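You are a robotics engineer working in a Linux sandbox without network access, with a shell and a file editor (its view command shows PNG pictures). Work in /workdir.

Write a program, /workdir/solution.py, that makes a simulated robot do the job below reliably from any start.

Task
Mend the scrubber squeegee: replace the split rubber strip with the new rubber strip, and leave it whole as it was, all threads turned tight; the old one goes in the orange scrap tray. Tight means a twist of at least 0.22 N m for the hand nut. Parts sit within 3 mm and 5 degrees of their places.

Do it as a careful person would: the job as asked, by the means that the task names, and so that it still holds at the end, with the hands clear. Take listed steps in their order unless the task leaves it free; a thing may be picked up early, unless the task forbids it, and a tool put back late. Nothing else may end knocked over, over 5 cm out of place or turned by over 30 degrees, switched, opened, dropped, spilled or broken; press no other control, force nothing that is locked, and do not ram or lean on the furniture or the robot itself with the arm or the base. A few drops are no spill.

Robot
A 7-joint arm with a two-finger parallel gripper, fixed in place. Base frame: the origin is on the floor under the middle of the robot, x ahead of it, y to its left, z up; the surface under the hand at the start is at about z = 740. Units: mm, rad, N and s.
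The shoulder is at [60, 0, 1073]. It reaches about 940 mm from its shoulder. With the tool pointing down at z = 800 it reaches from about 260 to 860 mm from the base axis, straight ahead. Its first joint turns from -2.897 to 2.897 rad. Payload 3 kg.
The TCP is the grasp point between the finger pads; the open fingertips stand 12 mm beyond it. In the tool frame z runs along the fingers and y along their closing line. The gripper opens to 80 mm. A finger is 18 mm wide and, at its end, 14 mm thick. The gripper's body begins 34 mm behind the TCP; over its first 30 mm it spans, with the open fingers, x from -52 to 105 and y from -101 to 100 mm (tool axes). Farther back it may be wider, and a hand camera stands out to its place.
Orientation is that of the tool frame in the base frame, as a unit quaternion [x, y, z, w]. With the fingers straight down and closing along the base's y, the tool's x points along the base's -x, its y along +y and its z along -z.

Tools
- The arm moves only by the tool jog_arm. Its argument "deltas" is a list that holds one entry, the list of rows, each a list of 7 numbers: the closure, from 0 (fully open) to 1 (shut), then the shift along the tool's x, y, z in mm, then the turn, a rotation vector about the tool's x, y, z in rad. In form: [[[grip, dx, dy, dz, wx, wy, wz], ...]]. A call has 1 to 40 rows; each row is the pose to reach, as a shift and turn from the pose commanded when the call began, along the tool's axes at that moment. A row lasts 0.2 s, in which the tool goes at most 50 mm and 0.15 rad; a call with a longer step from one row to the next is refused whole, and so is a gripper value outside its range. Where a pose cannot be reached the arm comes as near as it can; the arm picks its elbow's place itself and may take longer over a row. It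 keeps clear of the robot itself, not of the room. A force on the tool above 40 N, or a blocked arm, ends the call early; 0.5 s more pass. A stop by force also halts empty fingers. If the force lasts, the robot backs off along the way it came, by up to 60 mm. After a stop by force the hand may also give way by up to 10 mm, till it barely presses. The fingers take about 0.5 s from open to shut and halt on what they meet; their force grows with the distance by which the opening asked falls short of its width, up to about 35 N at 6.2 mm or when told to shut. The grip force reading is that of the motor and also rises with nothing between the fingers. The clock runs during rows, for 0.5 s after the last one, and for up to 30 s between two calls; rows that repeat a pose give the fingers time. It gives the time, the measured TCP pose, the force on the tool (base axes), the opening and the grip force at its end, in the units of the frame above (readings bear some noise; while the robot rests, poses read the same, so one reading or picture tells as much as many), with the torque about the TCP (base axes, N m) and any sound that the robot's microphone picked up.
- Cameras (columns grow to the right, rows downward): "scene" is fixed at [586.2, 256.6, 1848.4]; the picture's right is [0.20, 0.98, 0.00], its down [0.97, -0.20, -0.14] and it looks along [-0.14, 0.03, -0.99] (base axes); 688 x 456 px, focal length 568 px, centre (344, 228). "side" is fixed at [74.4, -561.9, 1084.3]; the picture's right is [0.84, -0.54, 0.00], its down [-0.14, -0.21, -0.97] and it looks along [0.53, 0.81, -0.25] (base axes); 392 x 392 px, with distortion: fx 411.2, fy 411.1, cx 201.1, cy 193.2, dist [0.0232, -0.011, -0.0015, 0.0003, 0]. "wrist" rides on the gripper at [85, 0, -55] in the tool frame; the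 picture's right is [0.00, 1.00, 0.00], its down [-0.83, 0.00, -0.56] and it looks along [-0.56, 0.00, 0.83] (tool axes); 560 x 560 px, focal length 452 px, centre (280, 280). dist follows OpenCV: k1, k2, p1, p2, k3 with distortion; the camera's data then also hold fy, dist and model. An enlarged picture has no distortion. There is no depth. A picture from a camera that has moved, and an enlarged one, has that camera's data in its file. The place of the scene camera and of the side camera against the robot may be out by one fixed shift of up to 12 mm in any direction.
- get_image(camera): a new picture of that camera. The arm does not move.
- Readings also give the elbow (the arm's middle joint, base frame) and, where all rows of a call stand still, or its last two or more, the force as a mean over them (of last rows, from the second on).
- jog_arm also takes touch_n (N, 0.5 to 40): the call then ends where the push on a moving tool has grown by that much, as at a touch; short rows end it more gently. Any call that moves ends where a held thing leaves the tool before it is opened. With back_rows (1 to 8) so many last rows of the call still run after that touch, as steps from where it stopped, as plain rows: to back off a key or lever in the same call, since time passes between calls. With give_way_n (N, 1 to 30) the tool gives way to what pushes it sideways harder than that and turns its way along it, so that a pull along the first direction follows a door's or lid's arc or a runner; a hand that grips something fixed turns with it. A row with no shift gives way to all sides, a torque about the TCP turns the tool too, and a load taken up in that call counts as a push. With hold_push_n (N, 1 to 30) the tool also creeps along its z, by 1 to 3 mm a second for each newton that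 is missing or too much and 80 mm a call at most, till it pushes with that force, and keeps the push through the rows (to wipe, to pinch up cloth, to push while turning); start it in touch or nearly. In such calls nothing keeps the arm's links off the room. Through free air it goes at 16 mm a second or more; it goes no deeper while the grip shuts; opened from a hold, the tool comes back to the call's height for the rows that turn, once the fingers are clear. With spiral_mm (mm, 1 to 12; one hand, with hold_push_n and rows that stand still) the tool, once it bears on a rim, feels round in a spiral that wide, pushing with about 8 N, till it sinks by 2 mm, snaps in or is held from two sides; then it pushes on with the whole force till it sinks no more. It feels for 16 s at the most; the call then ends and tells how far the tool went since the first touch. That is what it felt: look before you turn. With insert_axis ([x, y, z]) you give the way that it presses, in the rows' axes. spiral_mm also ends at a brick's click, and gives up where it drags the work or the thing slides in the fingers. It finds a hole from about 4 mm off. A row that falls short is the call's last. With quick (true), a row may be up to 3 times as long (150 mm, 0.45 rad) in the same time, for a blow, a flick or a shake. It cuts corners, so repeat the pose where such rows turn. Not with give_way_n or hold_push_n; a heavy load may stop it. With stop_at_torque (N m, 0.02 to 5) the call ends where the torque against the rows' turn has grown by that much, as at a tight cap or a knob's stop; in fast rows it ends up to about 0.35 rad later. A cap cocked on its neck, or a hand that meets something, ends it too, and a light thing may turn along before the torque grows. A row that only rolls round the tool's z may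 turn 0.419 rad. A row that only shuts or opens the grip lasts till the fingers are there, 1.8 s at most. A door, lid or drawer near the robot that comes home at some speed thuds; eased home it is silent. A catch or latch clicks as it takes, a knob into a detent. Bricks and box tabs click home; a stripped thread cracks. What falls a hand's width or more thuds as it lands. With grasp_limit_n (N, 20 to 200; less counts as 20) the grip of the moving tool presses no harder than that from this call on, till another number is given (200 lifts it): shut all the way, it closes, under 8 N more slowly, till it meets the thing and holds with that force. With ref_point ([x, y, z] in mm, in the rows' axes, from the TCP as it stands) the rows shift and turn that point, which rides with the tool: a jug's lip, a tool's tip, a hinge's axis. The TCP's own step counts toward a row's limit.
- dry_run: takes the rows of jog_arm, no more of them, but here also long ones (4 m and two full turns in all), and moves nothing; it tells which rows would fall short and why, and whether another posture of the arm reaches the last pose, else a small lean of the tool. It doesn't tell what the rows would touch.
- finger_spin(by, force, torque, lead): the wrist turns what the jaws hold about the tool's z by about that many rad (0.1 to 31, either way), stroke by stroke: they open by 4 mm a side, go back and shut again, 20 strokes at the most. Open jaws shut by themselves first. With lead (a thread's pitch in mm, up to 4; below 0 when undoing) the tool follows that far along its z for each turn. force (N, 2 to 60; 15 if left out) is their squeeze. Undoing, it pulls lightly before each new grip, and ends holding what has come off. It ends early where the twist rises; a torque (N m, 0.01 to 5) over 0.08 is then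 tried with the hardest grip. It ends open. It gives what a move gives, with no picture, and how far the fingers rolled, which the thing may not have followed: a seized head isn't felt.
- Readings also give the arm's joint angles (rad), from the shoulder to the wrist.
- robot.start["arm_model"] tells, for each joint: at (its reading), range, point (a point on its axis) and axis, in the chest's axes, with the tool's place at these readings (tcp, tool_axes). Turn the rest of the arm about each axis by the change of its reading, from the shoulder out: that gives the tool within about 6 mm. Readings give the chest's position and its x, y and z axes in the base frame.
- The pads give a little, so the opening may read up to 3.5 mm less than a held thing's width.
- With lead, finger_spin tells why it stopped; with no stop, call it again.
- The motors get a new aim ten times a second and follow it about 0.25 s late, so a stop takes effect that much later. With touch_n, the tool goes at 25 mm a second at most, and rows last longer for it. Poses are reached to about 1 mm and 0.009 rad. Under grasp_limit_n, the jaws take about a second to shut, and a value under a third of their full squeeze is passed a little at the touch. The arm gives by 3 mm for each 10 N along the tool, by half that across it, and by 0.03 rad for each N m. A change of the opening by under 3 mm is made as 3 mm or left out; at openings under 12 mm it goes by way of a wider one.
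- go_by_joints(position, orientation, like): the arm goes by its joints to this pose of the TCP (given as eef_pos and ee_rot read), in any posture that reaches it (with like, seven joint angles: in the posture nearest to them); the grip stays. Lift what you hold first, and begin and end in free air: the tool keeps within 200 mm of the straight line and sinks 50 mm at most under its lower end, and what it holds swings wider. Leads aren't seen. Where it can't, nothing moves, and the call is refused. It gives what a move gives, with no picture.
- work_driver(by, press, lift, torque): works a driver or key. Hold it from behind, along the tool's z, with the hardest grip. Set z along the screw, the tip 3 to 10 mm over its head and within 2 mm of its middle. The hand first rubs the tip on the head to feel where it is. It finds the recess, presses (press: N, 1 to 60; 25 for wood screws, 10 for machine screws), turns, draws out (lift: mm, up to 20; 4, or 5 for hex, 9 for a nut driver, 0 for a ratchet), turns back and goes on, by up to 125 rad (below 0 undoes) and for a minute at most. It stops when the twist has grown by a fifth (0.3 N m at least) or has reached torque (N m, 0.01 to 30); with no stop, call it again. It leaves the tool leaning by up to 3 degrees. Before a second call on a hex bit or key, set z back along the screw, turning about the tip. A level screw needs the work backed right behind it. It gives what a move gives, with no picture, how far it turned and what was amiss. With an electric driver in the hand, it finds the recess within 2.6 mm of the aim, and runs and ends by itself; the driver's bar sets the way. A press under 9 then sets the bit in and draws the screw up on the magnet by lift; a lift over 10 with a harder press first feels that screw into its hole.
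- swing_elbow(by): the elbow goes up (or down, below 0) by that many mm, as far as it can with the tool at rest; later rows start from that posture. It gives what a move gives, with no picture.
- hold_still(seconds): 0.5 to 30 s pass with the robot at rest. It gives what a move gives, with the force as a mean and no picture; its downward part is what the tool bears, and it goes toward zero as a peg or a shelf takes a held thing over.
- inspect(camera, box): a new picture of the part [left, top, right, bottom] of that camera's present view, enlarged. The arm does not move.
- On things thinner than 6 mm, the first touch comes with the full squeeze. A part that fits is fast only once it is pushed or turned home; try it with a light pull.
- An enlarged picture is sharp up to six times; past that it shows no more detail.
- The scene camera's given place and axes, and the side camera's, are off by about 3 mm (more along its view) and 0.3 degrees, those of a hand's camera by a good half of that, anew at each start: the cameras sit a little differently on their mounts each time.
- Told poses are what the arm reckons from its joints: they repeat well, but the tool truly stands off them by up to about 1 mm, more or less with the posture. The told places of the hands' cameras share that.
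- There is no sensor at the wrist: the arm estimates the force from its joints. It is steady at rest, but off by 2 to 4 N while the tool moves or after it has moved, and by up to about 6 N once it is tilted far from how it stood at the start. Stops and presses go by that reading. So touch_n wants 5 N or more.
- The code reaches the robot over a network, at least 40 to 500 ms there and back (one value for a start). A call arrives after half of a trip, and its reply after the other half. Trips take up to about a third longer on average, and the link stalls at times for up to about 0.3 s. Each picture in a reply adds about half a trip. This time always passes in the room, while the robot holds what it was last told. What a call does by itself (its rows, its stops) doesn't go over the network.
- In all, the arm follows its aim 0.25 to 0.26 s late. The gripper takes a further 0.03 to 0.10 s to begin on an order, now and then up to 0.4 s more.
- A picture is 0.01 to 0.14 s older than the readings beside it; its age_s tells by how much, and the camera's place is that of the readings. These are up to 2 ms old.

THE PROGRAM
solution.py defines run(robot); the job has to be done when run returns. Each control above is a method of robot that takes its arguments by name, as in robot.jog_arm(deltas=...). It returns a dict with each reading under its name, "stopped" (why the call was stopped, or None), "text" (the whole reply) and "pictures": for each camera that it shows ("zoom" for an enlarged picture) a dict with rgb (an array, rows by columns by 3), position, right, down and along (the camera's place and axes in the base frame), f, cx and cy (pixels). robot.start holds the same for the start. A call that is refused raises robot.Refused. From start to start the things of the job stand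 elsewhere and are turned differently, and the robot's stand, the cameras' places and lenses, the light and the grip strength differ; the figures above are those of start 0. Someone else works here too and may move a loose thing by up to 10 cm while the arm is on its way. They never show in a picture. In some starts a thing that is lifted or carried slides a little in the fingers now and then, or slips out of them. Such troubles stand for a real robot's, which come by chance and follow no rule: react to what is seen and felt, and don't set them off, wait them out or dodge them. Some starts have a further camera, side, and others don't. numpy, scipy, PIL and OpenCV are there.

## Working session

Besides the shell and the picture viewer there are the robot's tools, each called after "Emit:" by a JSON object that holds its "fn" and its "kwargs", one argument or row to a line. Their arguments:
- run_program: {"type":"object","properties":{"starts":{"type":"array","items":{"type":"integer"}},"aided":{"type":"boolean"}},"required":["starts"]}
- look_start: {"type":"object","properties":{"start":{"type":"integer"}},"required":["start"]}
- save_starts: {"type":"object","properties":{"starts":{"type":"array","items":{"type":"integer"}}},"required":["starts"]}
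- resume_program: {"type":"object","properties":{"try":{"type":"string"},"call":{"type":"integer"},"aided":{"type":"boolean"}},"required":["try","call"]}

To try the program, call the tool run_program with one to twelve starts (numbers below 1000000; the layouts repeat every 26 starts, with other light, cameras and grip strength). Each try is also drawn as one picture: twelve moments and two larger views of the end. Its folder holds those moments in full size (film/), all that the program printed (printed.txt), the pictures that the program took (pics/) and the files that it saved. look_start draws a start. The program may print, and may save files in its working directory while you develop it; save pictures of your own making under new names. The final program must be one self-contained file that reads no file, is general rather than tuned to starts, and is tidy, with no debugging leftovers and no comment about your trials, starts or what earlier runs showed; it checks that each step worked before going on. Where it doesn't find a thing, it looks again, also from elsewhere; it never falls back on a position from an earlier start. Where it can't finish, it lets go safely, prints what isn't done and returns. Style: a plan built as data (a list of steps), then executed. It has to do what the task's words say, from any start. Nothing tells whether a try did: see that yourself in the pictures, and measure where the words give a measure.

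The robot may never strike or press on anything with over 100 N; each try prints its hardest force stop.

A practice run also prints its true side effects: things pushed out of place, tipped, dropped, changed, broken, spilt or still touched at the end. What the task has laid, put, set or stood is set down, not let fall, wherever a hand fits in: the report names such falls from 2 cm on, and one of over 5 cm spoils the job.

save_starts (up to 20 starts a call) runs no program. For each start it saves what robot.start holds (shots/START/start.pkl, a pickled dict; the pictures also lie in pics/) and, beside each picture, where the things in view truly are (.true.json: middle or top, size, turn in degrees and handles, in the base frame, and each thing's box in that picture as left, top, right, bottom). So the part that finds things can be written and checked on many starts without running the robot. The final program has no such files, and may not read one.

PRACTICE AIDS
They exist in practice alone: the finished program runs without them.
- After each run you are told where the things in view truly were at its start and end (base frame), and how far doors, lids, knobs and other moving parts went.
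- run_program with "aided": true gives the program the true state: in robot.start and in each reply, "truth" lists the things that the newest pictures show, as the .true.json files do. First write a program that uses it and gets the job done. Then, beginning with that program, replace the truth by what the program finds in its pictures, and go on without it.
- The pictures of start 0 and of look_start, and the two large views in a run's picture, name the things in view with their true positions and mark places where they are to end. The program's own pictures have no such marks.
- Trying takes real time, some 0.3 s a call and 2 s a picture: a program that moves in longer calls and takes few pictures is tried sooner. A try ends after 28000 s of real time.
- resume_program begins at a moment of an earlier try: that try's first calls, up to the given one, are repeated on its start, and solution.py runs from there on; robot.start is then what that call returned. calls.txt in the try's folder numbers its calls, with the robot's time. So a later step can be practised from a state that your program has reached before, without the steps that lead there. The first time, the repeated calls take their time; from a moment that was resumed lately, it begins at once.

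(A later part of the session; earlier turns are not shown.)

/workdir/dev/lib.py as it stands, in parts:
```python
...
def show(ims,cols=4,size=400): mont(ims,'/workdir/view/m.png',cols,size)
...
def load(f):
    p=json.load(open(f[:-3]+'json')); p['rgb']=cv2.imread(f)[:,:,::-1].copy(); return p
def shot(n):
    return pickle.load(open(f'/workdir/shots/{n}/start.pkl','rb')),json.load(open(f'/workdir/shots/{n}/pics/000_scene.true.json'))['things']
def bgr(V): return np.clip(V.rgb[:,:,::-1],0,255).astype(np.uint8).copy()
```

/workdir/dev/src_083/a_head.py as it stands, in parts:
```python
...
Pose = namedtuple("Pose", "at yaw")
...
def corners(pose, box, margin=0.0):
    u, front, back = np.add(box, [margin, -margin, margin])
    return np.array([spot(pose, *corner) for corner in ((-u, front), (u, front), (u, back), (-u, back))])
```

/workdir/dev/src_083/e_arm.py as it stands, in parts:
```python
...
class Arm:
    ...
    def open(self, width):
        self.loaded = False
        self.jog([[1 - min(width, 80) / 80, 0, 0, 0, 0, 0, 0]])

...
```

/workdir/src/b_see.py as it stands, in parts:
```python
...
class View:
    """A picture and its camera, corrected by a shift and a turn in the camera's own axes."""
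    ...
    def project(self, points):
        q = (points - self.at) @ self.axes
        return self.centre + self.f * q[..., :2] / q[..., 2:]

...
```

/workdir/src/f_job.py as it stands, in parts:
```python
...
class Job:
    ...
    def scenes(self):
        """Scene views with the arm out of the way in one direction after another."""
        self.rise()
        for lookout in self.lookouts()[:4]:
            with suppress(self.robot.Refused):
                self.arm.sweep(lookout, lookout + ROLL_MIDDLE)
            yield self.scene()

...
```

```bash
cd /workdir; cat > /tmp/t4.py <<'E'
exec(open('/workdir/dev/scenes.py').read())
R=np.load('/tmp/R.npy')
bad=R[(R[:,8]<0.7)|(R[:,6]<0.7)]
print(len(bad))
rows=[]
for r in R:
    n=int(r[0]); st,th=shot(n); V=View(st['pictures']['scene']); T={t['name']:t for t in th}
    at=lambda t: np.array(t.get('centre',t.get('middle',t.get('top'))))
    m=[]
    for nm,box in (('new rubber strip',(160,-22,22)),('scrap tray',(180,-55,55))):
        t=T.get(nm) or T.get('orange '+nm)
        if t is None: m.append(np.nan); continue
        yaw=np.radians(t['yaw'])+(np.pi/2 if 'tray' in nm else 0)
        px=V.project(corners(Pose(at(t),yaw),box)); h,w=V.rgb.shape[:2]
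        m.append(min(px.min(),(np.array([w,h])-px).min()))
    rows.append([n,*m,r[6],r[8]])
rows=np.array(rows); print(rows[np.argsort(rows[:,1])][:6]); print(rows[np.argsort(rows[:,2])][:6]); print(np.isnan(rows).sum(0), rows[np.isnan(rows).any(1),0])
ims=[bgr(View(shot(int(n))[0]['pictures']['scene'])) for n in R[np.argsort(R[:,8])][:12,0]]
print(R[np.argsort(R[:,8])][:12,0]); show(ims,4,380)
E
python /tmp/t4.py
```

```text
59
[[2009.     10.66   68.25    0.95    0.93]
 [2128.     19.64  109.25    0.96    0.96]
 [2106.     20.98   97.75    0.95    0.91]
 [2179.     21.29   91.91    0.95    0.86]
 [2192.     23.47   42.49    0.96    0.38]
 [2003.     25.84  136.94    0.96    0.89]]
[[2169.     84.02  -19.38    0.97    0.51]
 [2120.     76.88  -14.53    0.96    0.78]
 [2024.    142.08    7.66    0.97    0.62]
 [2062.     63.07   20.18    0.96    0.97]
 [2184.     84.38   33.64    0.96    0.58]
 [2072.     88.8    36.45    0.96    0.29]]
[0 0 0 0 0] []
[2021. 2127. 2115. 2195. 2117. 2069. 2037. 2129. 2059. 2114. 2013. 2119.]
```

View /workdir/view/m.png

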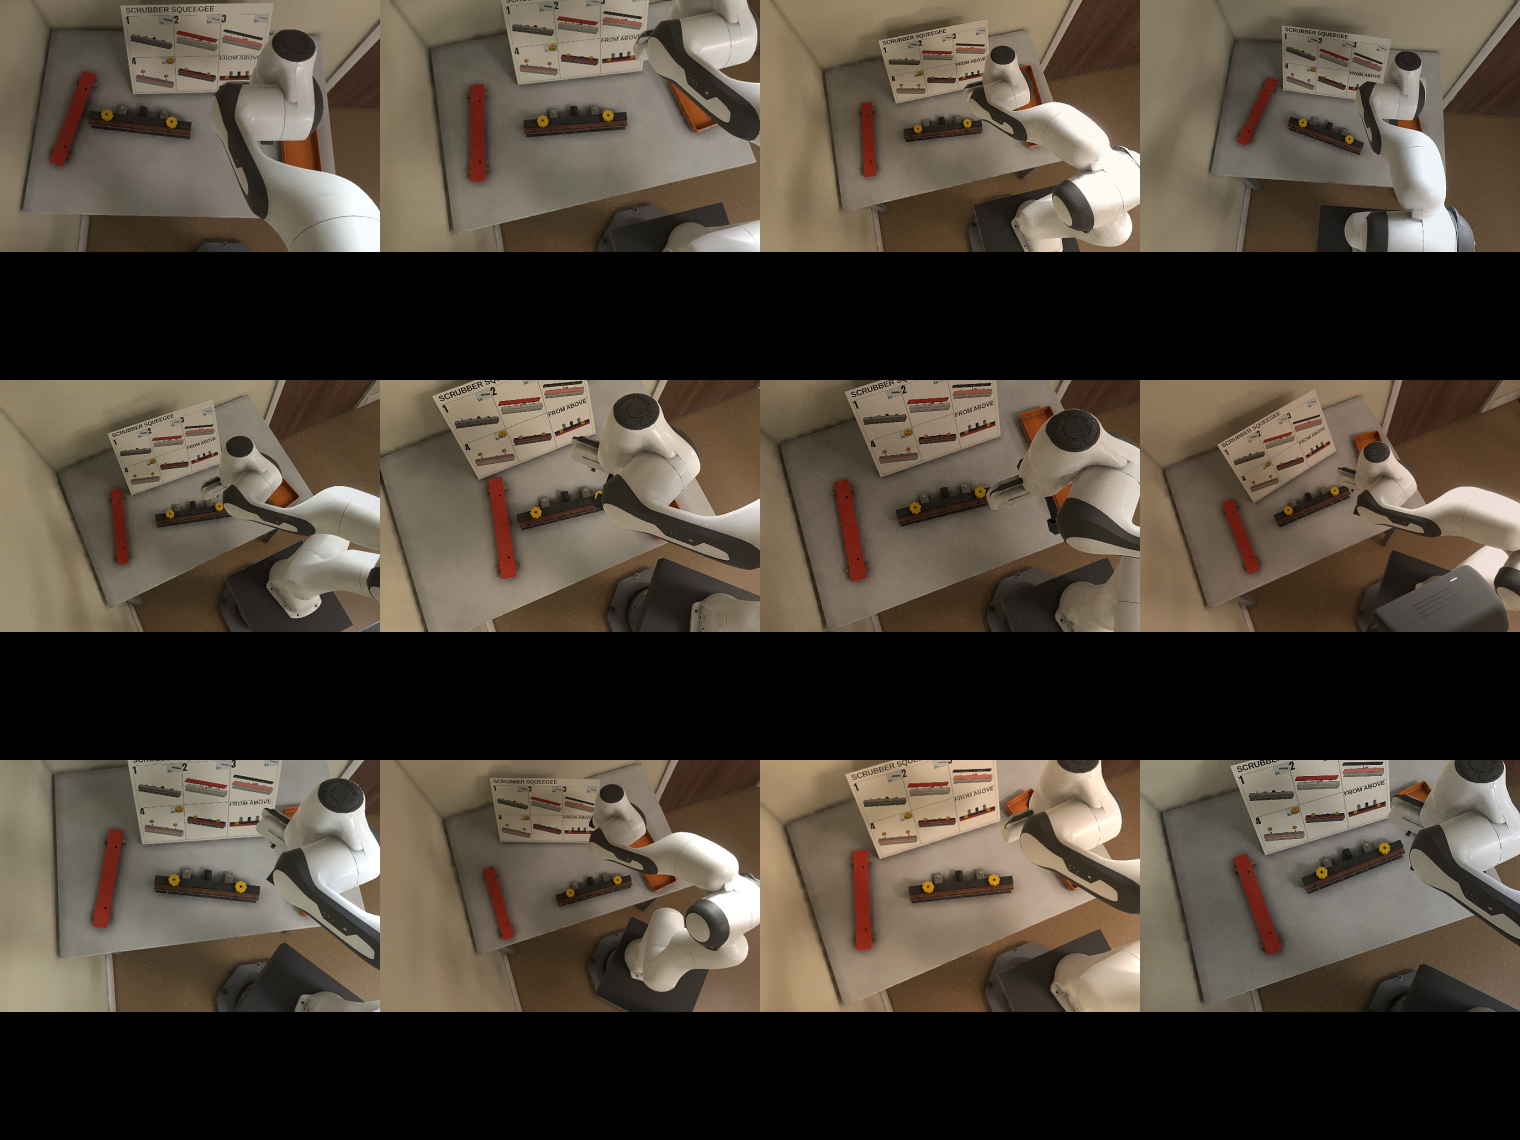

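Emit:
{"fn": "run_program", "kwargs": {
  "starts": [502,2169,2120,2009,2154,2135,2194,2010,2180,2033,2022,2062]
}}

```text
start 502: the program ran to its end; ended at 932 s after 588 calls; force stops 0; side effects: none; picture: runs/096_start502/film.png
truly, at the start (base frame, mm): scrubber squeegee middle [366.0, -167.0, 771.0], turned -138.0 degrees; new rubber strip middle [685.0, 70.0, 756.0], turned 136.0 degrees; clamp bar middle [356.0, -157.0, 786.0], turned -138.0 degrees; hand nut middle [430.0, -90.0, 799.0], turned -138.0 degrees; hand nut middle [282.0, -224.0, 799.0], turned -138.0 degrees; split rubber strip middle [351.0, -152.0, 778.0], turned -138.0 degrees; orange scrap tray top [234.0, -413.0, 744.0], turned -128.0 degrees; scrap tray middle [234.0, -413.0, 755.0], turned -128.0 degrees; squeegee leaflet middle [672.0, -350.0, 873.0], turned -154.0 degrees
truly, at the end (base frame, mm): scrubber squeegee middle [360.0, -169.0, 771.0], turned -139.0 degrees; new rubber strip middle [346.0, -153.0, 778.0], turned -139.0 degrees; clamp bar middle [350.0, -157.0, 786.0], turned -139.0 degrees; hand nut middle [426.0, -92.0, 799.0], turned -166.0 degrees; hand nut middle [275.0, -224.0, 799.0], turned 33.0 degrees; split rubber strip middle [233.0, -414.0, 746.0], turned 142.0 degrees; orange scrap tray top [234.0, -413.0, 744.0], turned -128.0 degrees; scrap tray middle [234.0, -413.0, 755.0], turned -128.0 degrees; squeegee leaflet middle [672.0, -350.0, 873.0], turned -154.0 degrees
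The squeegee is mended.

start 2169: the program ran to its end; ended at 954 s after 604 calls; force stops 2, the hardest at 40 N; side effects: none; picture: runs/096_start2169/film.png
truly, at the start (base frame, mm): scrubber squeegee middle [461.0, 211.0, 771.0], turned -107.0 degrees; new rubber strip middle [537.0, 512.0, 756.0], turned 163.0 degrees; clamp bar middle [448.0, 215.0, 786.0], turned -107.0 degrees; hand nut middle [477.0, 311.0, 799.0], turned -107.0 degrees; hand nut middle [419.0, 120.0, 799.0], turned -107.0 degrees; split rubber strip middle [441.0, 217.0, 778.0], turned -107.0 degrees; orange scrap tray top [487.0, -124.0, 744.0], turned -79.0 degrees; squeegee leaflet middle [723.0, 201.0, 873.0], turned -94.0 degrees; scrap tray middle [487.0, -124.0, 755.0], turned -79.0 degrees
truly, at the end (base frame, mm): scrubber squeegee middle [454.0, 208.0, 771.0], turned -108.0 degrees; new rubber strip middle [433.0, 214.0, 778.0], turned -108.0 degrees; clamp bar middle [440.0, 212.0, 786.0], turned -108.0 degrees; hand nut middle [471.0, 308.0, 799.0], turned 71.0 degrees; hand nut middle [411.0, 117.0, 799.0], turned 56.0 degrees; split rubber strip middle [486.0, -122.0, 746.0], turned -169.0 degrees; orange scrap tray top [487.0, -124.0, 744.0], turned -79.0 degrees; scrap tray middle [487.0, -124.0, 755.0], turned -79.0 degrees
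screw the first hand nut on tight: stopped in row 1: the force on the tool passed its limit at 40 N (the readings are from after the stop); the commanded pose is now the measured one
The squeegee is mended.

start 2120: the program ran to its end; ended at 880 s after 457 calls; force stops 2, the hardest at 40 N; side effects: none; picture: runs/096_start2120/film.png
truly, at the start (base frame, mm): scrubber squeegee middle [343.0, 558.0, 771.0], turned -29.0 degrees; new rubber strip middle [64.0, 694.0, 756.0], turned -119.0 degrees; clamp bar middle [336.0, 546.0, 786.0], turned -29.0 degrees; hand nut middle [248.0, 593.0, 799.0], turned -29.0 degrees; hand nut middle [424.0, 498.0, 799.0], turned -29.0 degrees; split rubber strip middle [332.0, 539.0, 778.0], turned -29.0 degrees; orange scrap tray top [577.0, 341.0, 744.0], turned -39.0 degrees; scrap tray middle [577.0, 341.0, 755.0], turned -39.0 degrees
truly, at the end (base frame, mm): scrubber squeegee middle [340.0, 560.0, 771.0], turned -28.0 degrees; new rubber strip middle [64.0, 694.0, 756.0], turned -119.0 degrees; clamp bar middle [214.0, 464.0, 745.0], turned -29.0 degrees; hand nut middle [198.0, 728.0, 748.0], turned 40.0 degrees; hand nut middle [341.0, 326.0, 748.0], turned -140.0 degrees; split rubber strip middle [573.0, 320.0, 760.0], turned -122.0 degrees; orange scrap tray top [578.0, 341.0, 744.0], turned -39.0 degrees; scrap tray middle [578.0, 341.0, 755.0], turned -39.0 degrees
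put the split strip in the scrap tray: the part slipped out of the fingers
put the split strip in the scrap tray: the look at the split strip makes no sense
put the split strip in the scrap tray: the fingers shut to 0.0 mm, which is not the part's width
put the split strip in the scrap tray: the split strip does not lie in the tray
put the split strip in the scrap tray: the part slipped out of the fingers
put the split strip in the scrap tray: the edges of the split strip are not where they should be
put the split strip in the scrap tray: the edges of the split strip are not where they should be
put the split strip in the scrap tray: the edges of the split strip are not where they should be
put the split strip in the scrap tray: the hole of the split strip is not where it should be
put the split strip in the scrap tray: the hole of the split strip is not where it should be
Not done: put the split strip in the scrap tray; lay the new strip on the studs; lay the clamp bar on the studs; screw the first hand nut on tight; screw the second hand nut on tight; stand clear

start 2009: the program ran to its end; ended at 985 s after 577 calls; force stops 0; side effects: none; picture: runs/096_start2009/film.png
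truly, at the start (base frame, mm): scrubber squeegee middle [277.0, 671.0, 771.0], turned -33.0 degrees; new rubber strip middle [9.0, 828.0, 756.0], turned -123.0 degrees; clamp bar middle [269.0, 659.0, 786.0], turned -33.0 degrees; hand nut middle [186.0, 714.0, 799.0], turned -33.0 degrees; hand nut middle [353.0, 605.0, 799.0], turned -33.0 degrees; split rubber strip middle [265.0, 653.0, 778.0], turned -33.0 degrees; orange scrap tray top [519.0, 409.0, 744.0], turned -47.0 degrees; scrap tray middle [519.0, 409.0, 755.0], turned -47.0 degrees
truly, at the end (base frame, mm): scrubber squeegee middle [279.0, 665.0, 771.0], turned -34.0 degrees; new rubber strip middle [267.0, 649.0, 778.0], turned -34.0 degrees; clamp bar middle [271.0, 654.0, 786.0], turned -34.0 degrees; hand nut middle [188.0, 710.0, 799.0], turned 114.0 degrees; hand nut middle [353.0, 597.0, 799.0], turned 142.0 degrees; split rubber strip middle [519.0, 409.0, 746.0], turned -138.0 degrees; orange scrap tray top [519.0, 409.0, 744.0], turned -47.0 degrees
The squeegee is mended.

start 2154: the program ran to its end; ended at 1139 s after 598 calls; force stops 0; side effects: none; picture: runs/096_start2154/film.png
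truly, at the start (base frame, mm): scrubber squeegee middle [751.0, -217.0, 771.0], turned -128.0 degrees; new rubber strip middle [929.0, 37.0, 756.0], turned 142.0 degrees; clamp bar middle [740.0, -209.0, 786.0], turned -128.0 degrees; hand nut middle [801.0, -129.0, 799.0], turned -128.0 degrees; hand nut middle [679.0, -288.0, 799.0], turned -128.0 degrees; split rubber strip middle [734.0, -204.0, 778.0], turned -128.0 degrees; orange scrap tray top [445.0, -352.0, 744.0], turned -149.0 degrees
truly, at the end (base frame, mm): scrubber squeegee middle [744.0, -219.0, 771.0], turned -130.0 degrees; new rubber strip middle [728.0, -205.0, 778.0], turned -130.0 degrees; clamp bar middle [733.0, -211.0, 786.0], turned -130.0 degrees; hand nut middle [797.0, -133.0, 799.0], turned 18.0 degrees; hand nut middle [669.0, -287.0, 799.0], turned 8.0 degrees; split rubber strip middle [447.0, -353.0, 746.0], turned 121.0 degrees; orange scrap tray top [445.0, -352.0, 744.0], turned -149.0 degrees
The squeegee is mended.

start 2135: the program ran to its end; ended at 967 s after 595 calls; force stops 0; side effects: none; picture: runs/096_start2135/film.png
truly, at the start (base frame, mm): scrubber squeegee middle [219.0, 702.0, 771.0], turned -34.0 degrees; new rubber strip middle [3.0, 806.0, 756.0], turned -123.0 degrees; clamp bar middle [212.0, 690.0, 786.0], turned -34.0 degrees; hand nut middle [128.0, 746.0, 799.0], turned -34.0 degrees; hand nut middle [295.0, 635.0, 799.0], turned -34.0 degrees; split rubber strip middle [207.0, 684.0, 778.0], turned -34.0 degrees; orange scrap tray top [456.0, 509.0, 744.0], turned -38.0 degrees; scrap tray middle [456.0, 509.0, 755.0], turned -38.0 degrees
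truly, at the end (base frame, mm): scrubber squeegee middle [215.0, 703.0, 771.0], turned -35.0 degrees; new rubber strip middle [203.0, 686.0, 778.0], turned -35.0 degrees; clamp bar middle [207.0, 691.0, 786.0], turned -35.0 degrees; hand nut middle [126.0, 750.0, 799.0], turned 114.0 degrees; hand nut middle [289.0, 634.0, 799.0], turned 148.0 degrees; split rubber strip middle [457.0, 511.0, 746.0], turned -129.0 degrees; orange scrap tray top [456.0, 510.0, 744.0], turned -38.0 degrees
screw the first hand nut on tight: the nut is not where it should be
The squeegee is mended.

start 2194: the program ran to its end; ended at 980 s after 584 calls; force stops 0; side effects: none; picture: runs/096_start2194/film.png
truly, at the start (base frame, mm): scrubber squeegee middle [213.0, 650.0, 771.0], turned -52.0 degrees; new rubber strip middle [20.0, 781.0, 756.0], turned -147.0 degrees; clamp bar middle [202.0, 641.0, 786.0], turned -52.0 degrees; hand nut middle [141.0, 720.0, 799.0], turned -52.0 degrees; hand nut middle [264.0, 563.0, 799.0], turned -52.0 degrees; split rubber strip middle [196.0, 637.0, 778.0], turned -52.0 degrees; orange scrap tray top [507.0, 291.0, 744.0], turned -37.0 degrees; scrap tray middle [507.0, 291.0, 755.0], turned -37.0 degrees; squeegee leaflet middle [458.0, 707.0, 873.0], turned -37.0 degrees
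truly, at the end (base frame, mm): scrubber squeegee middle [208.0, 650.0, 771.0], turned -54.0 degrees; new rubber strip middle [190.0, 638.0, 778.0], turned -54.0 degrees; clamp bar middle [197.0, 642.0, 786.0], turned -54.0 degrees; hand nut middle [138.0, 723.0, 799.0], turned 118.0 degrees; hand nut middle [255.0, 561.0, 799.0], turned 104.0 degrees; split rubber strip middle [507.0, 292.0, 746.0], turned -127.0 degrees; orange scrap tray top [507.0, 291.0, 744.0], turned -37.0 degrees
The squeegee is mended.

start 2010: the program ran to its end; ended at 1116 s after 672 calls; force stops 5, the hardest at 40 N; side effects: none; picture: runs/096_start2010/film.png
truly, at the start (base frame, mm): scrubber squeegee middle [366.0, -167.0, 771.0], turned -138.0 degrees; new rubber strip middle [685.0, 70.0, 756.0], turned 136.0 degrees; clamp bar middle [356.0, -157.0, 786.0], turned -138.0 degrees; hand nut middle [430.0, -90.0, 799.0], turned -138.0 degrees; hand nut middle [282.0, -224.0, 799.0], turned -138.0 degrees; split rubber strip middle [351.0, -152.0, 778.0], turned -138.0 degrees; orange scrap tray top [234.0, -413.0, 744.0], turned -128.0 degrees; squeegee leaflet middle [672.0, -350.0, 873.0], turned -154.0 degrees; scrap tray middle [234.0, -413.0, 755.0], turned -128.0 degrees
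truly, at the end (base frame, mm): scrubber squeegee middle [368.0, -171.0, 771.0], turned -137.0 degrees; new rubber strip middle [355.0, -155.0, 778.0], turned -137.0 degrees; clamp bar middle [359.0, -161.0, 786.0], turned -138.0 degrees; hand nut middle [433.0, -93.0, 799.0], turned -133.0 degrees; hand nut middle [285.0, -228.0, 799.0], turned -143.0 degrees; split rubber strip middle [235.0, -414.0, 746.0], turned 142.0 degrees; orange scrap tray top [234.0, -413.0, 744.0], turned -128.0 degrees; scrap tray middle [234.0, -413.0, 755.0], turned -128.0 degrees
take off the first hand nut: stopped in row 1: the force on the tool passed its limit at 40 N (the readings are from after the stop); the commanded pose is now the measured one
take off the first hand nut: stopped in row 1: the force on the tool passed its limit at 40 N (the readings are from after the stop); the commanded pose is now the measured one
screw the first hand nut on tight: stopped in row 2: the force on the tool passed its limit at 40 N (the readings are from after the stop); the commanded pose is now the measured one
screw the first hand nut on tight: stopped in row 1: the force on the tool passed its limit at 40 N (the readings are from after the stop); the commanded pose is now the measured one
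The squeegee is mended.

start 2180: the program ran to its end; ended at 1188 s after 619 calls; force stops 0; side effects: none; picture: runs/096_start2180/film.png
truly, at the start (base frame, mm): scrubber squeegee middle [751.0, -217.0, 771.0], turned -128.0 degrees; new rubber strip middle [929.0, 37.0, 756.0], turned 142.0 degrees; clamp bar middle [740.0, -208.0, 786.0], turned -128.0 degrees; hand nut middle [801.0, -129.0, 799.0], turned -128.0 degrees; hand nut middle [679.0, -288.0, 799.0], turned -128.0 degrees; split rubber strip middle [734.0, -204.0, 778.0], turned -128.0 degrees; orange scrap tray top [445.0, -352.0, 744.0], turned -149.0 degrees
truly, at the end (base frame, mm): scrubber squeegee middle [746.0, -214.0, 771.0], turned -129.0 degrees; new rubber strip middle [729.0, -200.0, 778.0], turned -129.0 degrees; clamp bar middle [735.0, -205.0, 786.0], turned -129.0 degrees; hand nut middle [799.0, -127.0, 799.0], turned 24.0 degrees; hand nut middle [672.0, -282.0, 799.0], turned 53.0 degrees; split rubber strip middle [447.0, -351.0, 746.0], turned 121.0 degrees; orange scrap tray top [445.0, -352.0, 744.0], turned -149.0 degrees
lay the new strip on the studs: the part slipped out of the fingers
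lay the new strip on the studs: the part slipped out of the fingers
The squeegee is mended.

start 2033: the program ran to its end; ended at 1188 s after 664 calls; force stops 0; side effects: none; picture: runs/096_start2033/film.png
truly, at the start (base frame, mm): scrubber squeegee middle [163.0, 515.0, 771.0], turned -58.0 degrees; new rubber strip middle [-11.0, 771.0, 756.0], turned -148.0 degrees; clamp bar middle [151.0, 507.0, 786.0], turned -58.0 degrees; hand nut middle [99.0, 593.0, 799.0], turned -58.0 degrees; hand nut middle [204.0, 422.0, 799.0], turned -58.0 degrees; split rubber strip middle [145.0, 504.0, 778.0], turned -58.0 degrees; orange scrap tray top [425.0, 305.0, 744.0], turned -46.0 degrees; squeegee leaflet middle [352.0, 670.0, 873.0], turned -48.0 degrees
truly, at the end (base frame, mm): scrubber squeegee middle [157.0, 509.0, 771.0], turned -61.0 degrees; new rubber strip middle [138.0, 498.0, 778.0], turned -60.0 degrees; clamp bar middle [145.0, 503.0, 786.0], turned -61.0 degrees; hand nut middle [96.0, 589.0, 799.0], turned 115.0 degrees; hand nut middle [193.0, 415.0, 799.0], turned -75.0 degrees; split rubber strip middle [445.0, 284.0, 746.0], turned -138.0 degrees; orange scrap tray top [431.0, 299.0, 744.0], turned -46.0 degrees; scrap tray middle [431.0, 299.0, 755.0], turned -46.0 degrees
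put the split strip in the scrap tray: the split strip did not come to rest where it should
put the split strip in the scrap tray: the split strip did not come to rest where it should
put the split strip in the scrap tray: the fingers came down on something
The squeegee is mended.

start 2022: the program ran to its end; ended at 1148 s after 576 calls; force stops 0; side effects: none; picture: runs/096_start2022/film.png
truly, at the start (base frame, mm): scrubber squeegee middle [520.0, -144.0, 771.0], turned -143.0 degrees; new rubber strip middle [837.0, 69.0, 756.0], turned 127.0 degrees; clamp bar middle [512.0, -133.0, 786.0], turned -143.0 degrees; hand nut middle [592.0, -73.0, 799.0], turned -143.0 degrees; hand nut middle [432.0, -193.0, 799.0], turned -143.0 degrees; split rubber strip middle [507.0, -127.0, 778.0], turned -143.0 degrees; orange scrap tray top [422.0, -498.0, 744.0], turned -126.0 degrees
truly, at the end (base frame, mm): scrubber squeegee middle [517.0, -141.0, 771.0], turned -144.0 degrees; new rubber strip middle [504.0, -123.0, 778.0], turned -144.0 degrees; clamp bar middle [509.0, -129.0, 786.0], turned -144.0 degrees; hand nut middle [590.0, -71.0, 799.0], turned 27.0 degrees; hand nut middle [428.0, -188.0, 799.0], turned -173.0 degrees; split rubber strip middle [423.0, -495.0, 746.0], turned 145.0 degrees; orange scrap tray top [422.0, -498.0, 744.0], turned -126.0 degrees
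The squeegee is mended.

start 2062: the program ran to its end; ended at 1038 s after 628 calls; force stops 0; side effects: none; picture: runs/096_start2062/film.png
truly, at the start (base frame, mm): scrubber squeegee middle [366.0, -167.0, 771.0], turned -138.0 degrees; new rubber strip middle [685.0, 70.0, 756.0], turned 136.0 degrees; clamp bar middle [356.0, -157.0, 786.0], turned -138.0 degrees; hand nut middle [430.0, -90.0, 799.0], turned -138.0 degrees; hand nut middle [282.0, -225.0, 799.0], turned -138.0 degrees; split rubber strip middle [351.0, -152.0, 778.0], turned -138.0 degrees; orange scrap tray top [234.0, -413.0, 744.0], turned -128.0 degrees; squeegee leaflet middle [672.0, -350.0, 873.0], turned -154.0 degrees; strip rest middle [685.0, 70.0, 747.0], turned 136.0 degrees; scrap tray middle [234.0, -413.0, 755.0], turned -128.0 degrees
truly, at the end (base frame, mm): scrubber squeegee middle [377.0, -175.0, 771.0], turned -137.0 degrees; new rubber strip middle [363.0, -160.0, 778.0], turned -137.0 degrees; clamp bar middle [368.0, -165.0, 786.0], turned -137.0 degrees; hand nut middle [440.0, -96.0, 799.0], turned 25.0 degrees; hand nut middle [294.0, -234.0, 799.0], turned -140.0 degrees; split rubber strip middle [235.0, -413.0, 746.0], turned 143.0 degrees; orange scrap tray top [234.0, -414.0, 744.0], turned -127.0 degrees
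put the split strip in the scrap tray: the part slipped out of the fingers
put the split strip in the scrap tray: the part slipped out of the fingers
screw the first hand nut on tight: the nut is not where it should be
The squeegee is mended.
```

```bash
cd /workdir; sed -n '/STEP put the split/,$p' runs/096_start2120/log.txt | grep -v "survey first\|survey second\|survey clamp\|survey new\|survey squeegee" | cut -c1-230
```

```text
[179 p35] STEP put the split strip in the scrap tray
[183 p36]   survey scrap tray [577.62 346.09 770. ] -128.73 0.96
[189 p38]   studs [[244.73 596.25 802. ] [420.57 500.62 802. ]] 200.16
[189 p38]   grip cost 0.00
[195 p39]   held split strip [-39.95 -7.91 -0.89] [-0.1 0.27 0.01]
[196 p39] STOP stopped in row 5: the held thing left the tool; the commanded pose is now the measured one [364.6 523. 840.4] [0.2 0.9 0.4]
[196 p39] TROUBLE <run_path>.Trouble: the part slipped out of the fingers < carry_out scrap_old_strip carry_to_tray travel go jog match [ 0.66 15.44]
[202 p40]   survey scrap tray [577.62 346.09 770. ] -128.73 0.96
[202 p40]   unseen split strip [330.61 535.65 745. ] -26.44 0.76
[202 p40]   survey split strip [330.48 535.72 745. ] -26.44 0.76
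[206 p41]   hand squeegee [391.2 572.37 740. ] -28.20 0.39 [39.99 49. 0. ]
[208 p42]   hand squeegee [304.69 541.55 740. ] -39.77 0.35 [-21.27 -19.4 0. ]
[210 p43]   near split strip [320.72 525.75 745. ] -21.16 0.47
[210 p43]   near split strip [320.85 525.66 745. ] -21.16 0.47
[210 p43]   rough [320.85 525.66 745. ] [-21.16 -0. ] [ 55 112 13 14]
[212 p44]   flat [321.34 526.92 683.26] [-22.73 -8.8 ] [31 72 14 88]
[212 p44]   awry the look at the split strip makes no sense
[214 p45]   near split strip [320.1 520.4 745. ] -28.38 0.45
[214 p45]   awry the split strip is out of sight
[214 p45]   press [ 0. -45. 0.] 0 -8 0 74.10
[218 p45]   touched 751.00 2.41 -46.13
[223 p46]   near split strip [329. 534.97 745. ] -25.63 0.78
[223 p46]   near split strip [329.53 535.66 745. ] -25.98 0.78
[223 p46]   rough [329.53 535.66 745. ] [-25.98 -0. ] [100 132 23 133]
[225 p47]   awry the edges of the split strip are not where they should be
[227 p48]   near split strip [320.67 525.45 745. ] -21.05 0.47
[227 p48]   awry the edges of the split strip are not where they should be
[227 p48]   press [ -0. -45. 0.] -30 -8 0 102.00
[231 p48]   touched 756.00 -27.27 -45.20
[236 p49]   near split strip [326.97 530.2 745. ] -29.53 0.65
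[236 p49]   near split strip [325.69 528.68 745. ] -28.73 0.65
[236 p49]   rough [325.69 528.68 745. ] [-28.73 -0. ] [117 133 110 129]
[238 p50]   flat [326.61 530.35 715.16] [-27.23 -8.94] [ 25 103 115 115]
[238 p50]   awry the look at the split strip makes no sense
[240 p51]   near split strip [323.08 528.66 745. ] -22.77 0.55
[240 p51]   near split strip [323.9 528.81 745. ] -22.88 0.55
[240 p51]   rough [323.9 528.81 745. ] [-22.88 -0. ] [104 133 70 127]
[242 p52]   flat [322.73 526.07 637.89] [-28.31 -6.37] [107 115 107 112]
[242 p52] TROUBLE <run_path>.Unseen: the look at the split strip makes no sense < carry_out scrap_old_strip pick_flat find_free find_flat match [0.27 5.1 ]
[246 p53]   survey scrap tray [577.62 346.09 770. ] -128.73 0.96
[246 p53]   unseen split strip [330.98 535.96 745. ] -26.66 0.76
[246 p53]   survey split strip [330.4 536.02 745. ] -26.44 0.76
[250 p54]   hand squeegee [392.95 571.41 740. ] -28.20 0.39 [41.99 48.99 0. ]
[252 p55]   hand squeegee [304.69 541.55 740. ] -39.77 0.35 [-21.27 -19.4 0. ]
[254 p56]   near split strip [329.33 537.96 745. ] -35.72 0.47
[254 p56]   awry the split strip is out of sight
[256 p57]   near split strip [324.73 530.15 745. ] -23.57 0.60
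[256 p57]   near split strip [325.01 530.45 745. ] -23.57 0.60
[256 p57]   rough [325.01 530.45 745. ] [-23.57 -0. ] [ 35 133 74 130]
[258 p58]   flat [326.57 533.97 701.3 ] [-25.08 23.79] [104 115 101 114]
[258 p58]   awry the look at the split strip makes no sense
[258 p58]   press [ -0. -45. 0.] -20 -8 0 572.00
[262 p58]   touched 770.60 -16.80 -37.02
[267 p59]   near split strip [326.63 530.49 745. ] -29.30 0.66
[267 p59]   near split strip [330.62 536.89 745. ] -32.05 0.66
[267 p59]   rough [330.62 536.89 745. ] [-32.05 -0. ] [101 133 108 130]
[269 p60]   awry the split strip is out of sight
[271 p61]   near split strip [328.01 535.54 745. ] -27.58 0.55
[271 p61]   awry the edges of the split strip are not where they should be
[271 p61]   press [ -0. -45. 0.] -20 -8 0 1212.00
[275 p61]   touched 783.00 -17.65 -29.37
[280 p62]   near split strip [311.67 497.78 745. ] -28.27 0.98
[280 p62]   near split strip [315.42 496.38 766.99] -29.30 0.90
[280 p62]   rough [314.46 494.61 766.98] [-28.54 -0.14] [77 77 78 78]
[282 p63]   flat [312.16 497.75 744.33] [-28.55 -0.09] [76 76 76 76]
[282 p63]   drag costs [ 360. 1586. 597. 340. 3064. 17756. 52478. 330. 598. 378. 760.]
[282 p63]   press [-100. -0. 0.] 10 0 3 36.46
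[286 p63]   touched 745.30 16.21 -61.82
[287 p63] STOP stopped in row 21: the force on the tool passed its limit at 40 N (the readings are from after the stop); the commanded pose is now the measured one [274.3 509.5 757.2] [ 0. -1. 2.4]
[291 p64]   near split strip [249.45 535.26 745. ] -28.89 0.99
[291 p64]   near split strip [249.85 533.87 767.11] -28.55 0.90
[291 p64]   rough [249.36 532.99 767.11] [-28.73 -0.01] [90 90 90 90]
[293 p65]   flat [248.99 532.3 761.31] [-28.74 -0.17] [76 76 76 76]
[293 p65]   grip cost 440.00
[299 p65] TROUBLE <run_path>.Trouble: the fingers shut to 0.0 mm, which is not the part's width < carry_out scrap_old_strip pick_flat shut match [0.19 3.63]
[303 p66]   survey scrap tray [577.62 346.09 770. ] -128.73 0.96
[303 p66]   unseen split strip [267.36 520.02 761.31] -28.40 0.75
[303 p66]   survey split strip [300.65 501.69 761.31] -28.40 0.95
[306 p67]   near split strip [303.43 504.73 761.31] -28.74 0.94
[306 p67]   near split strip [305.17 505.82 768.57] -28.40 0.91
[306 p67]   rough [303.73 503.18 768.57] [-28.72 -0. ] [85 85 85 85]
[308 p68]   flat [300.92 506.72 744.48] [-28.72 -0.11] [75 75 75 75]
[308 p68]   drag costs [ 350. 1583. 610. 106. 3980. 23760. 56940. 330. 598. 518. 256.]
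[308 p68]   press [ 0. -20. 0.] 0 0 0 0.00
[312 p68]   touched 745.20 -8.97 -59.31
[317 p69]   near split strip [296.6 498.83 745. ] -28.72 0.98
[317 p69]   near split strip [300.42 497.52 766.8 ] -29.75 0.90
[317 p69]   rough [298.98 494.89 766.8 ] [-28.72 0.02] [77 77 77 77]
[319 p70]   flat [296.49 499.25 744.34] [-28.73 -0.06] [76 76 76 76]
[319 p70]   drag costs [ 350. 6662. 613. 606. 966. 10376. 37943. 250. 458. 518. 303.]
[319 p70]   press [-100. 0. 0.] 0 0 3 0.00
[323 p70]   touched 745.10 -9.29 -67.98
[324 p70] STOP stopped in row 14: the force on the tool passed its limit at 40 N (the readings are from after the stop); the commanded pose is now the measured one [269.1 505.4 757.3] [-0.3 -1.3 1.1]
[328 p71]   near split strip [232.96 535.2 745. ] -29.08 0.99
[328 p71]   near split strip [233.43 533.99 766.72] -29.08 0.90
[328 p71]   rough [232.95 533.12 766.72] [-28.83 -0.04] [90 90 90 90]
[330 p72]   flat [232.42 532.16 760.97] [-28.84 -0.13] [76 76 76 76]
[330 p72]   grip cost 304.00
[342 p74]   tray [-0.36 -3.59 0. ] -0.69 0.76
[348 p75]   set down short 4.00
[354 p76]   near split strip [565.33 316.07 749. ] -128.39 0.90
[354 p76]   near scrap tray [577.26 342.5 770. ] -129.42 0.95
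[354 p76] TROUBLE <run_path>.Trouble: the split strip does not lie in the tray < carry_out scrap_old_strip match [0. 0.]
[358 p77]   unseen scrap tray [578.24 346.85 770. ] -129.08 0.55
[358 p77]   survey scrap tray [578.24 346.85 770. ] -129.08 0.55
[358 p77]   survey split strip [551.71 298.78 749. ] -128.04 0.92
[361 p78]   near split strip [545.78 294.63 749. ] -130.11 0.88
[361 p78]   near split strip [544.8 288.92 782.89] -130.11 0.92
[361 p78]   rough [542.57 290.78 783.36] [-129.07 5.38] [73 73 70 73]
[363 p79]   flat [544.06 290.4 763.96] [-129.06 5.39] [67 67 66 66]
[363 p79]   grip cost 0.00
[371 p81]   tray [-0.34 -3.59 0. ] 0.00 0.68
[373 p81] STOP stopped in row 5: the held thing left the tool; the commanded pose is now the measured one [552.6 312.8 839.3] [ 0.1 -1.4 0.8]
[373 p81] TROUBLE <run_path>.Trouble: the part slipped out of the fingers < carry_out scrap_old_strip _set_down set_down travel go jog match [0.35 8.65]
[379 p82]   unseen scrap tray [578.24 346.85 770. ] -129.08 0.49
[379 p82]   unseen scrap tray [578.24 346.85 770. ] -129.08 0.49
[379 p82]   unseen scrap tray [578.24 346.85 770. ] -129.08 0.49
[379 p82]   survey split strip [581.63 318.92 745. ] -123.48 0.81
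[381 p83]   unseen scrap tray [578.24 346.85 770. ] -129.08 0.49
[381 p83]   unseen scrap tray [578.24 346.85 770. ] -129.08 0.49
[381 p83]   unseen scrap tray [578.24 346.85 770. ] -129.08 0.49
[383 p84]   unseen scrap tray [578.24 346.85 770. ] -129.08 0.49
[383 p84]   unseen scrap tray [578.24 346.85 770. ] -129.08 0.49
[383 p84]   unseen scrap tray [578.24 346.85 770. ] -129.08 0.49
[385 p85]   unseen scrap tray [578.24 346.85 770. ] -129.08 0.49
[385 p85]   unseen scrap tray [578.24 346.85 770. ] -129.08 0.49
[385 p85]   unseen scrap tray [578.24 346.85 770. ] -129.08 0.49
[388 p86]   near split strip [580.06 322.32 749. ] -123.02 0.88
[391 p87]   awry the edges of the split strip are not where they should be
[391 p87] TROUBLE <run_path>.Unseen: the edges of the split strip are not where they should be < carry_out scrap_old_strip pick_flat find_free find_flat see_edges match [0.35 8.65]
[395 p88]   unseen scrap tray [577.61 346.08 770. ] -129.08 0.49
[395 p88]   unseen scrap tray [577.61 346.08 770. ] -129.08 0.49
[395 p88]   unseen scrap tray [577.61 346.08 770. ] -129.08 0.49
[395 p88]   survey split strip [581.11 318.26 749. ] -121.19 0.92
[397 p89]   unseen scrap tray [578.24 346.85 770. ] -129.08 0.49
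[397 p89]   unseen scrap tray [578.24 346.85 770. ] -129.08 0.49
[397 p89]   unseen scrap tray [578.24 346.85 770. ] -129.08 0.49
[399 p90]   unseen scrap tray [578.24 346.85 770. ] -129.08 0.49
[399 p90]   unseen scrap tray [578.24 346.85 770. ] -129.08 0.49
[399 p90]   unseen scrap tray [578.24 346.85 770. ] -129.08 0.49
[401 p91]   unseen scrap tray [578.24 346.85 770. ] -129.08 0.48
[401 p91]   unseen scrap tray [578.24 346.85 770. ] -129.08 0.48
[401 p91]   unseen scrap tray [578.24 346.85 770. ] -129.08 0.48
[404 p92]   near split strip [580.29 322.39 749. ] -123.36 0.88
[407 p93]   awry the edges of the split strip are not where they should be
[407 p93] TROUBLE <run_path>.Unseen: the edges of the split strip are not where they should be < carry_out scrap_old_strip pick_flat find_free find_flat see_edges match [0.35 8.65]
[411 p94]   unseen scrap tray [578.24 346.85 770. ] -129.08 0.49
[411 p94]   unseen scrap tray [578.24 346.85 770. ] -129.08 0.49
[411 p94]   unseen scrap tray [578.24 346.85 770. ] -129.08 0.49
[411 p94]   survey split strip [581.34 318.3 749. ] -120.84 0.92
[413 p95]   unseen scrap tray [578.24 346.85 770. ] -129.08 0.49
[413 p95]   unseen scrap tray [578.24 346.85 770. ] -129.08 0.49
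[413 p95]   unseen scrap tray [578.24 346.85 770. ] -129.08 0.49
[415 p96]   unseen scrap tray [578.24 346.85 770. ] -129.08 0.49
[415 p96]   unseen scrap tray [578.24 346.85 770. ] -129.08 0.49
[415 p96]   unseen scrap tray [578.24 346.85 770. ] -129.08 0.49
[417 p97]   unseen scrap tray [578.24 346.85 770. ] -129.08 0.49
[417 p97]   unseen scrap tray [578.24 346.85 770. ] -129.08 0.49
[417 p97]   unseen scrap tray [578.24 346.85 770. ] -129.08 0.49
[420 p98]   near split strip [579.69 321.57 749. ] -123.59 0.88
[423 p99]   awry the edges of the split strip are not where they should be
[423 p99] TROUBLE <run_path>.Unseen: the edges of the split strip are not where they should be < carry_out scrap_old_strip pick_flat find_free find_flat see_edges match [0.35 8.65]
[427 p100]   unseen scrap tray [577.61 346.08 770. ] -129.08 0.49
[427 p100]   unseen scrap tray [577.61 346.08 770. ] -129.08 0.49
[427 p100]   unseen scrap tray [577.61 346.08 770. ] -129.08 0.49
[427 p100]   survey split strip [581.24 318.33 749. ] -121.07 0.92
[429 p101]   unseen scrap tray [578.24 346.85 770. ] -129.08 0.49
[429 p101]   unseen scrap tray [578.24 346.85 770. ] -129.08 0.49
[429 p101]   unseen scrap tray [578.24 346.85 770. ] -129.08 0.49
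[431 p102]   unseen scrap tray [578.24 346.85 770. ] -129.08 0.49
[431 p102]   unseen scrap tray [578.24 346.85 770. ] -129.08 0.49
[431 p102]   unseen scrap tray [578.24 346.85 770. ] -129.08 0.49
[433 p103]   unseen scrap tray [578.24 346.85 770. ] -129.08 0.49
[433 p103]   unseen scrap tray [578.24 346.85 770. ] -129.08 0.49
[433 p103]   unseen scrap tray [578.24 346.85 770. ] -129.08 0.49
[436 p104]   near split strip [580.53 321.2 749. ] -123.82 0.88
[439 p105]   awry the hole of the split strip is not where it should be
[439 p105] TROUBLE <run_path>.Unseen: the hole of the split strip is not where it should be < carry_out scrap_old_strip pick_flat find_free find_flat match [ 0.67 14.49]
[443 p106]   unseen scrap tray [578.24 346.85 770. ] -129.08 0.49
[443 p106]   unseen scrap tray [578.24 346.85 770. ] -129.08 0.49
[443 p106]   unseen scrap tray [578.24 346.85 770. ] -129.08 0.49
[443 p106]   survey split strip [581.21 318.46 749. ] -120.96 0.92
[445 p107]   unseen scrap tray [578.24 346.85 770. ] -129.08 0.49
[445 p107]   unseen scrap tray [578.24 346.85 770. ] -129.08 0.49
[445 p107]   unseen scrap tray [578.24 346.85 770. ] -129.08 0.49
[447 p108]   unseen scrap tray [578.24 346.85 770. ] -129.08 0.49
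[447 p108]   unseen scrap tray [578.24 346.85 770. ] -129.08 0.49
[447 p108]   unseen scrap tray [578.24 346.85 770. ] -129.08 0.49
[449 p109]   unseen scrap tray [577.61 346.08 770. ] -129.08 0.49
[449 p109]   unseen scrap tray [577.61 346.08 770. ] -129.08 0.49
[449 p109]   unseen scrap tray [577.61 346.08 770. ] -129.08 0.49
[452 p110]   near split strip [580.39 321.17 749. ] -123.71 0.88
[455 p111]   awry the hole of the split strip is not where it should be
[455 p111] TROUBLE <run_path>.Unseen: the hole of the split strip is not where it should be < carry_out scrap_old_strip pick_flat find_free find_flat match [ 0.69 14.79]
[457 p111] END
```

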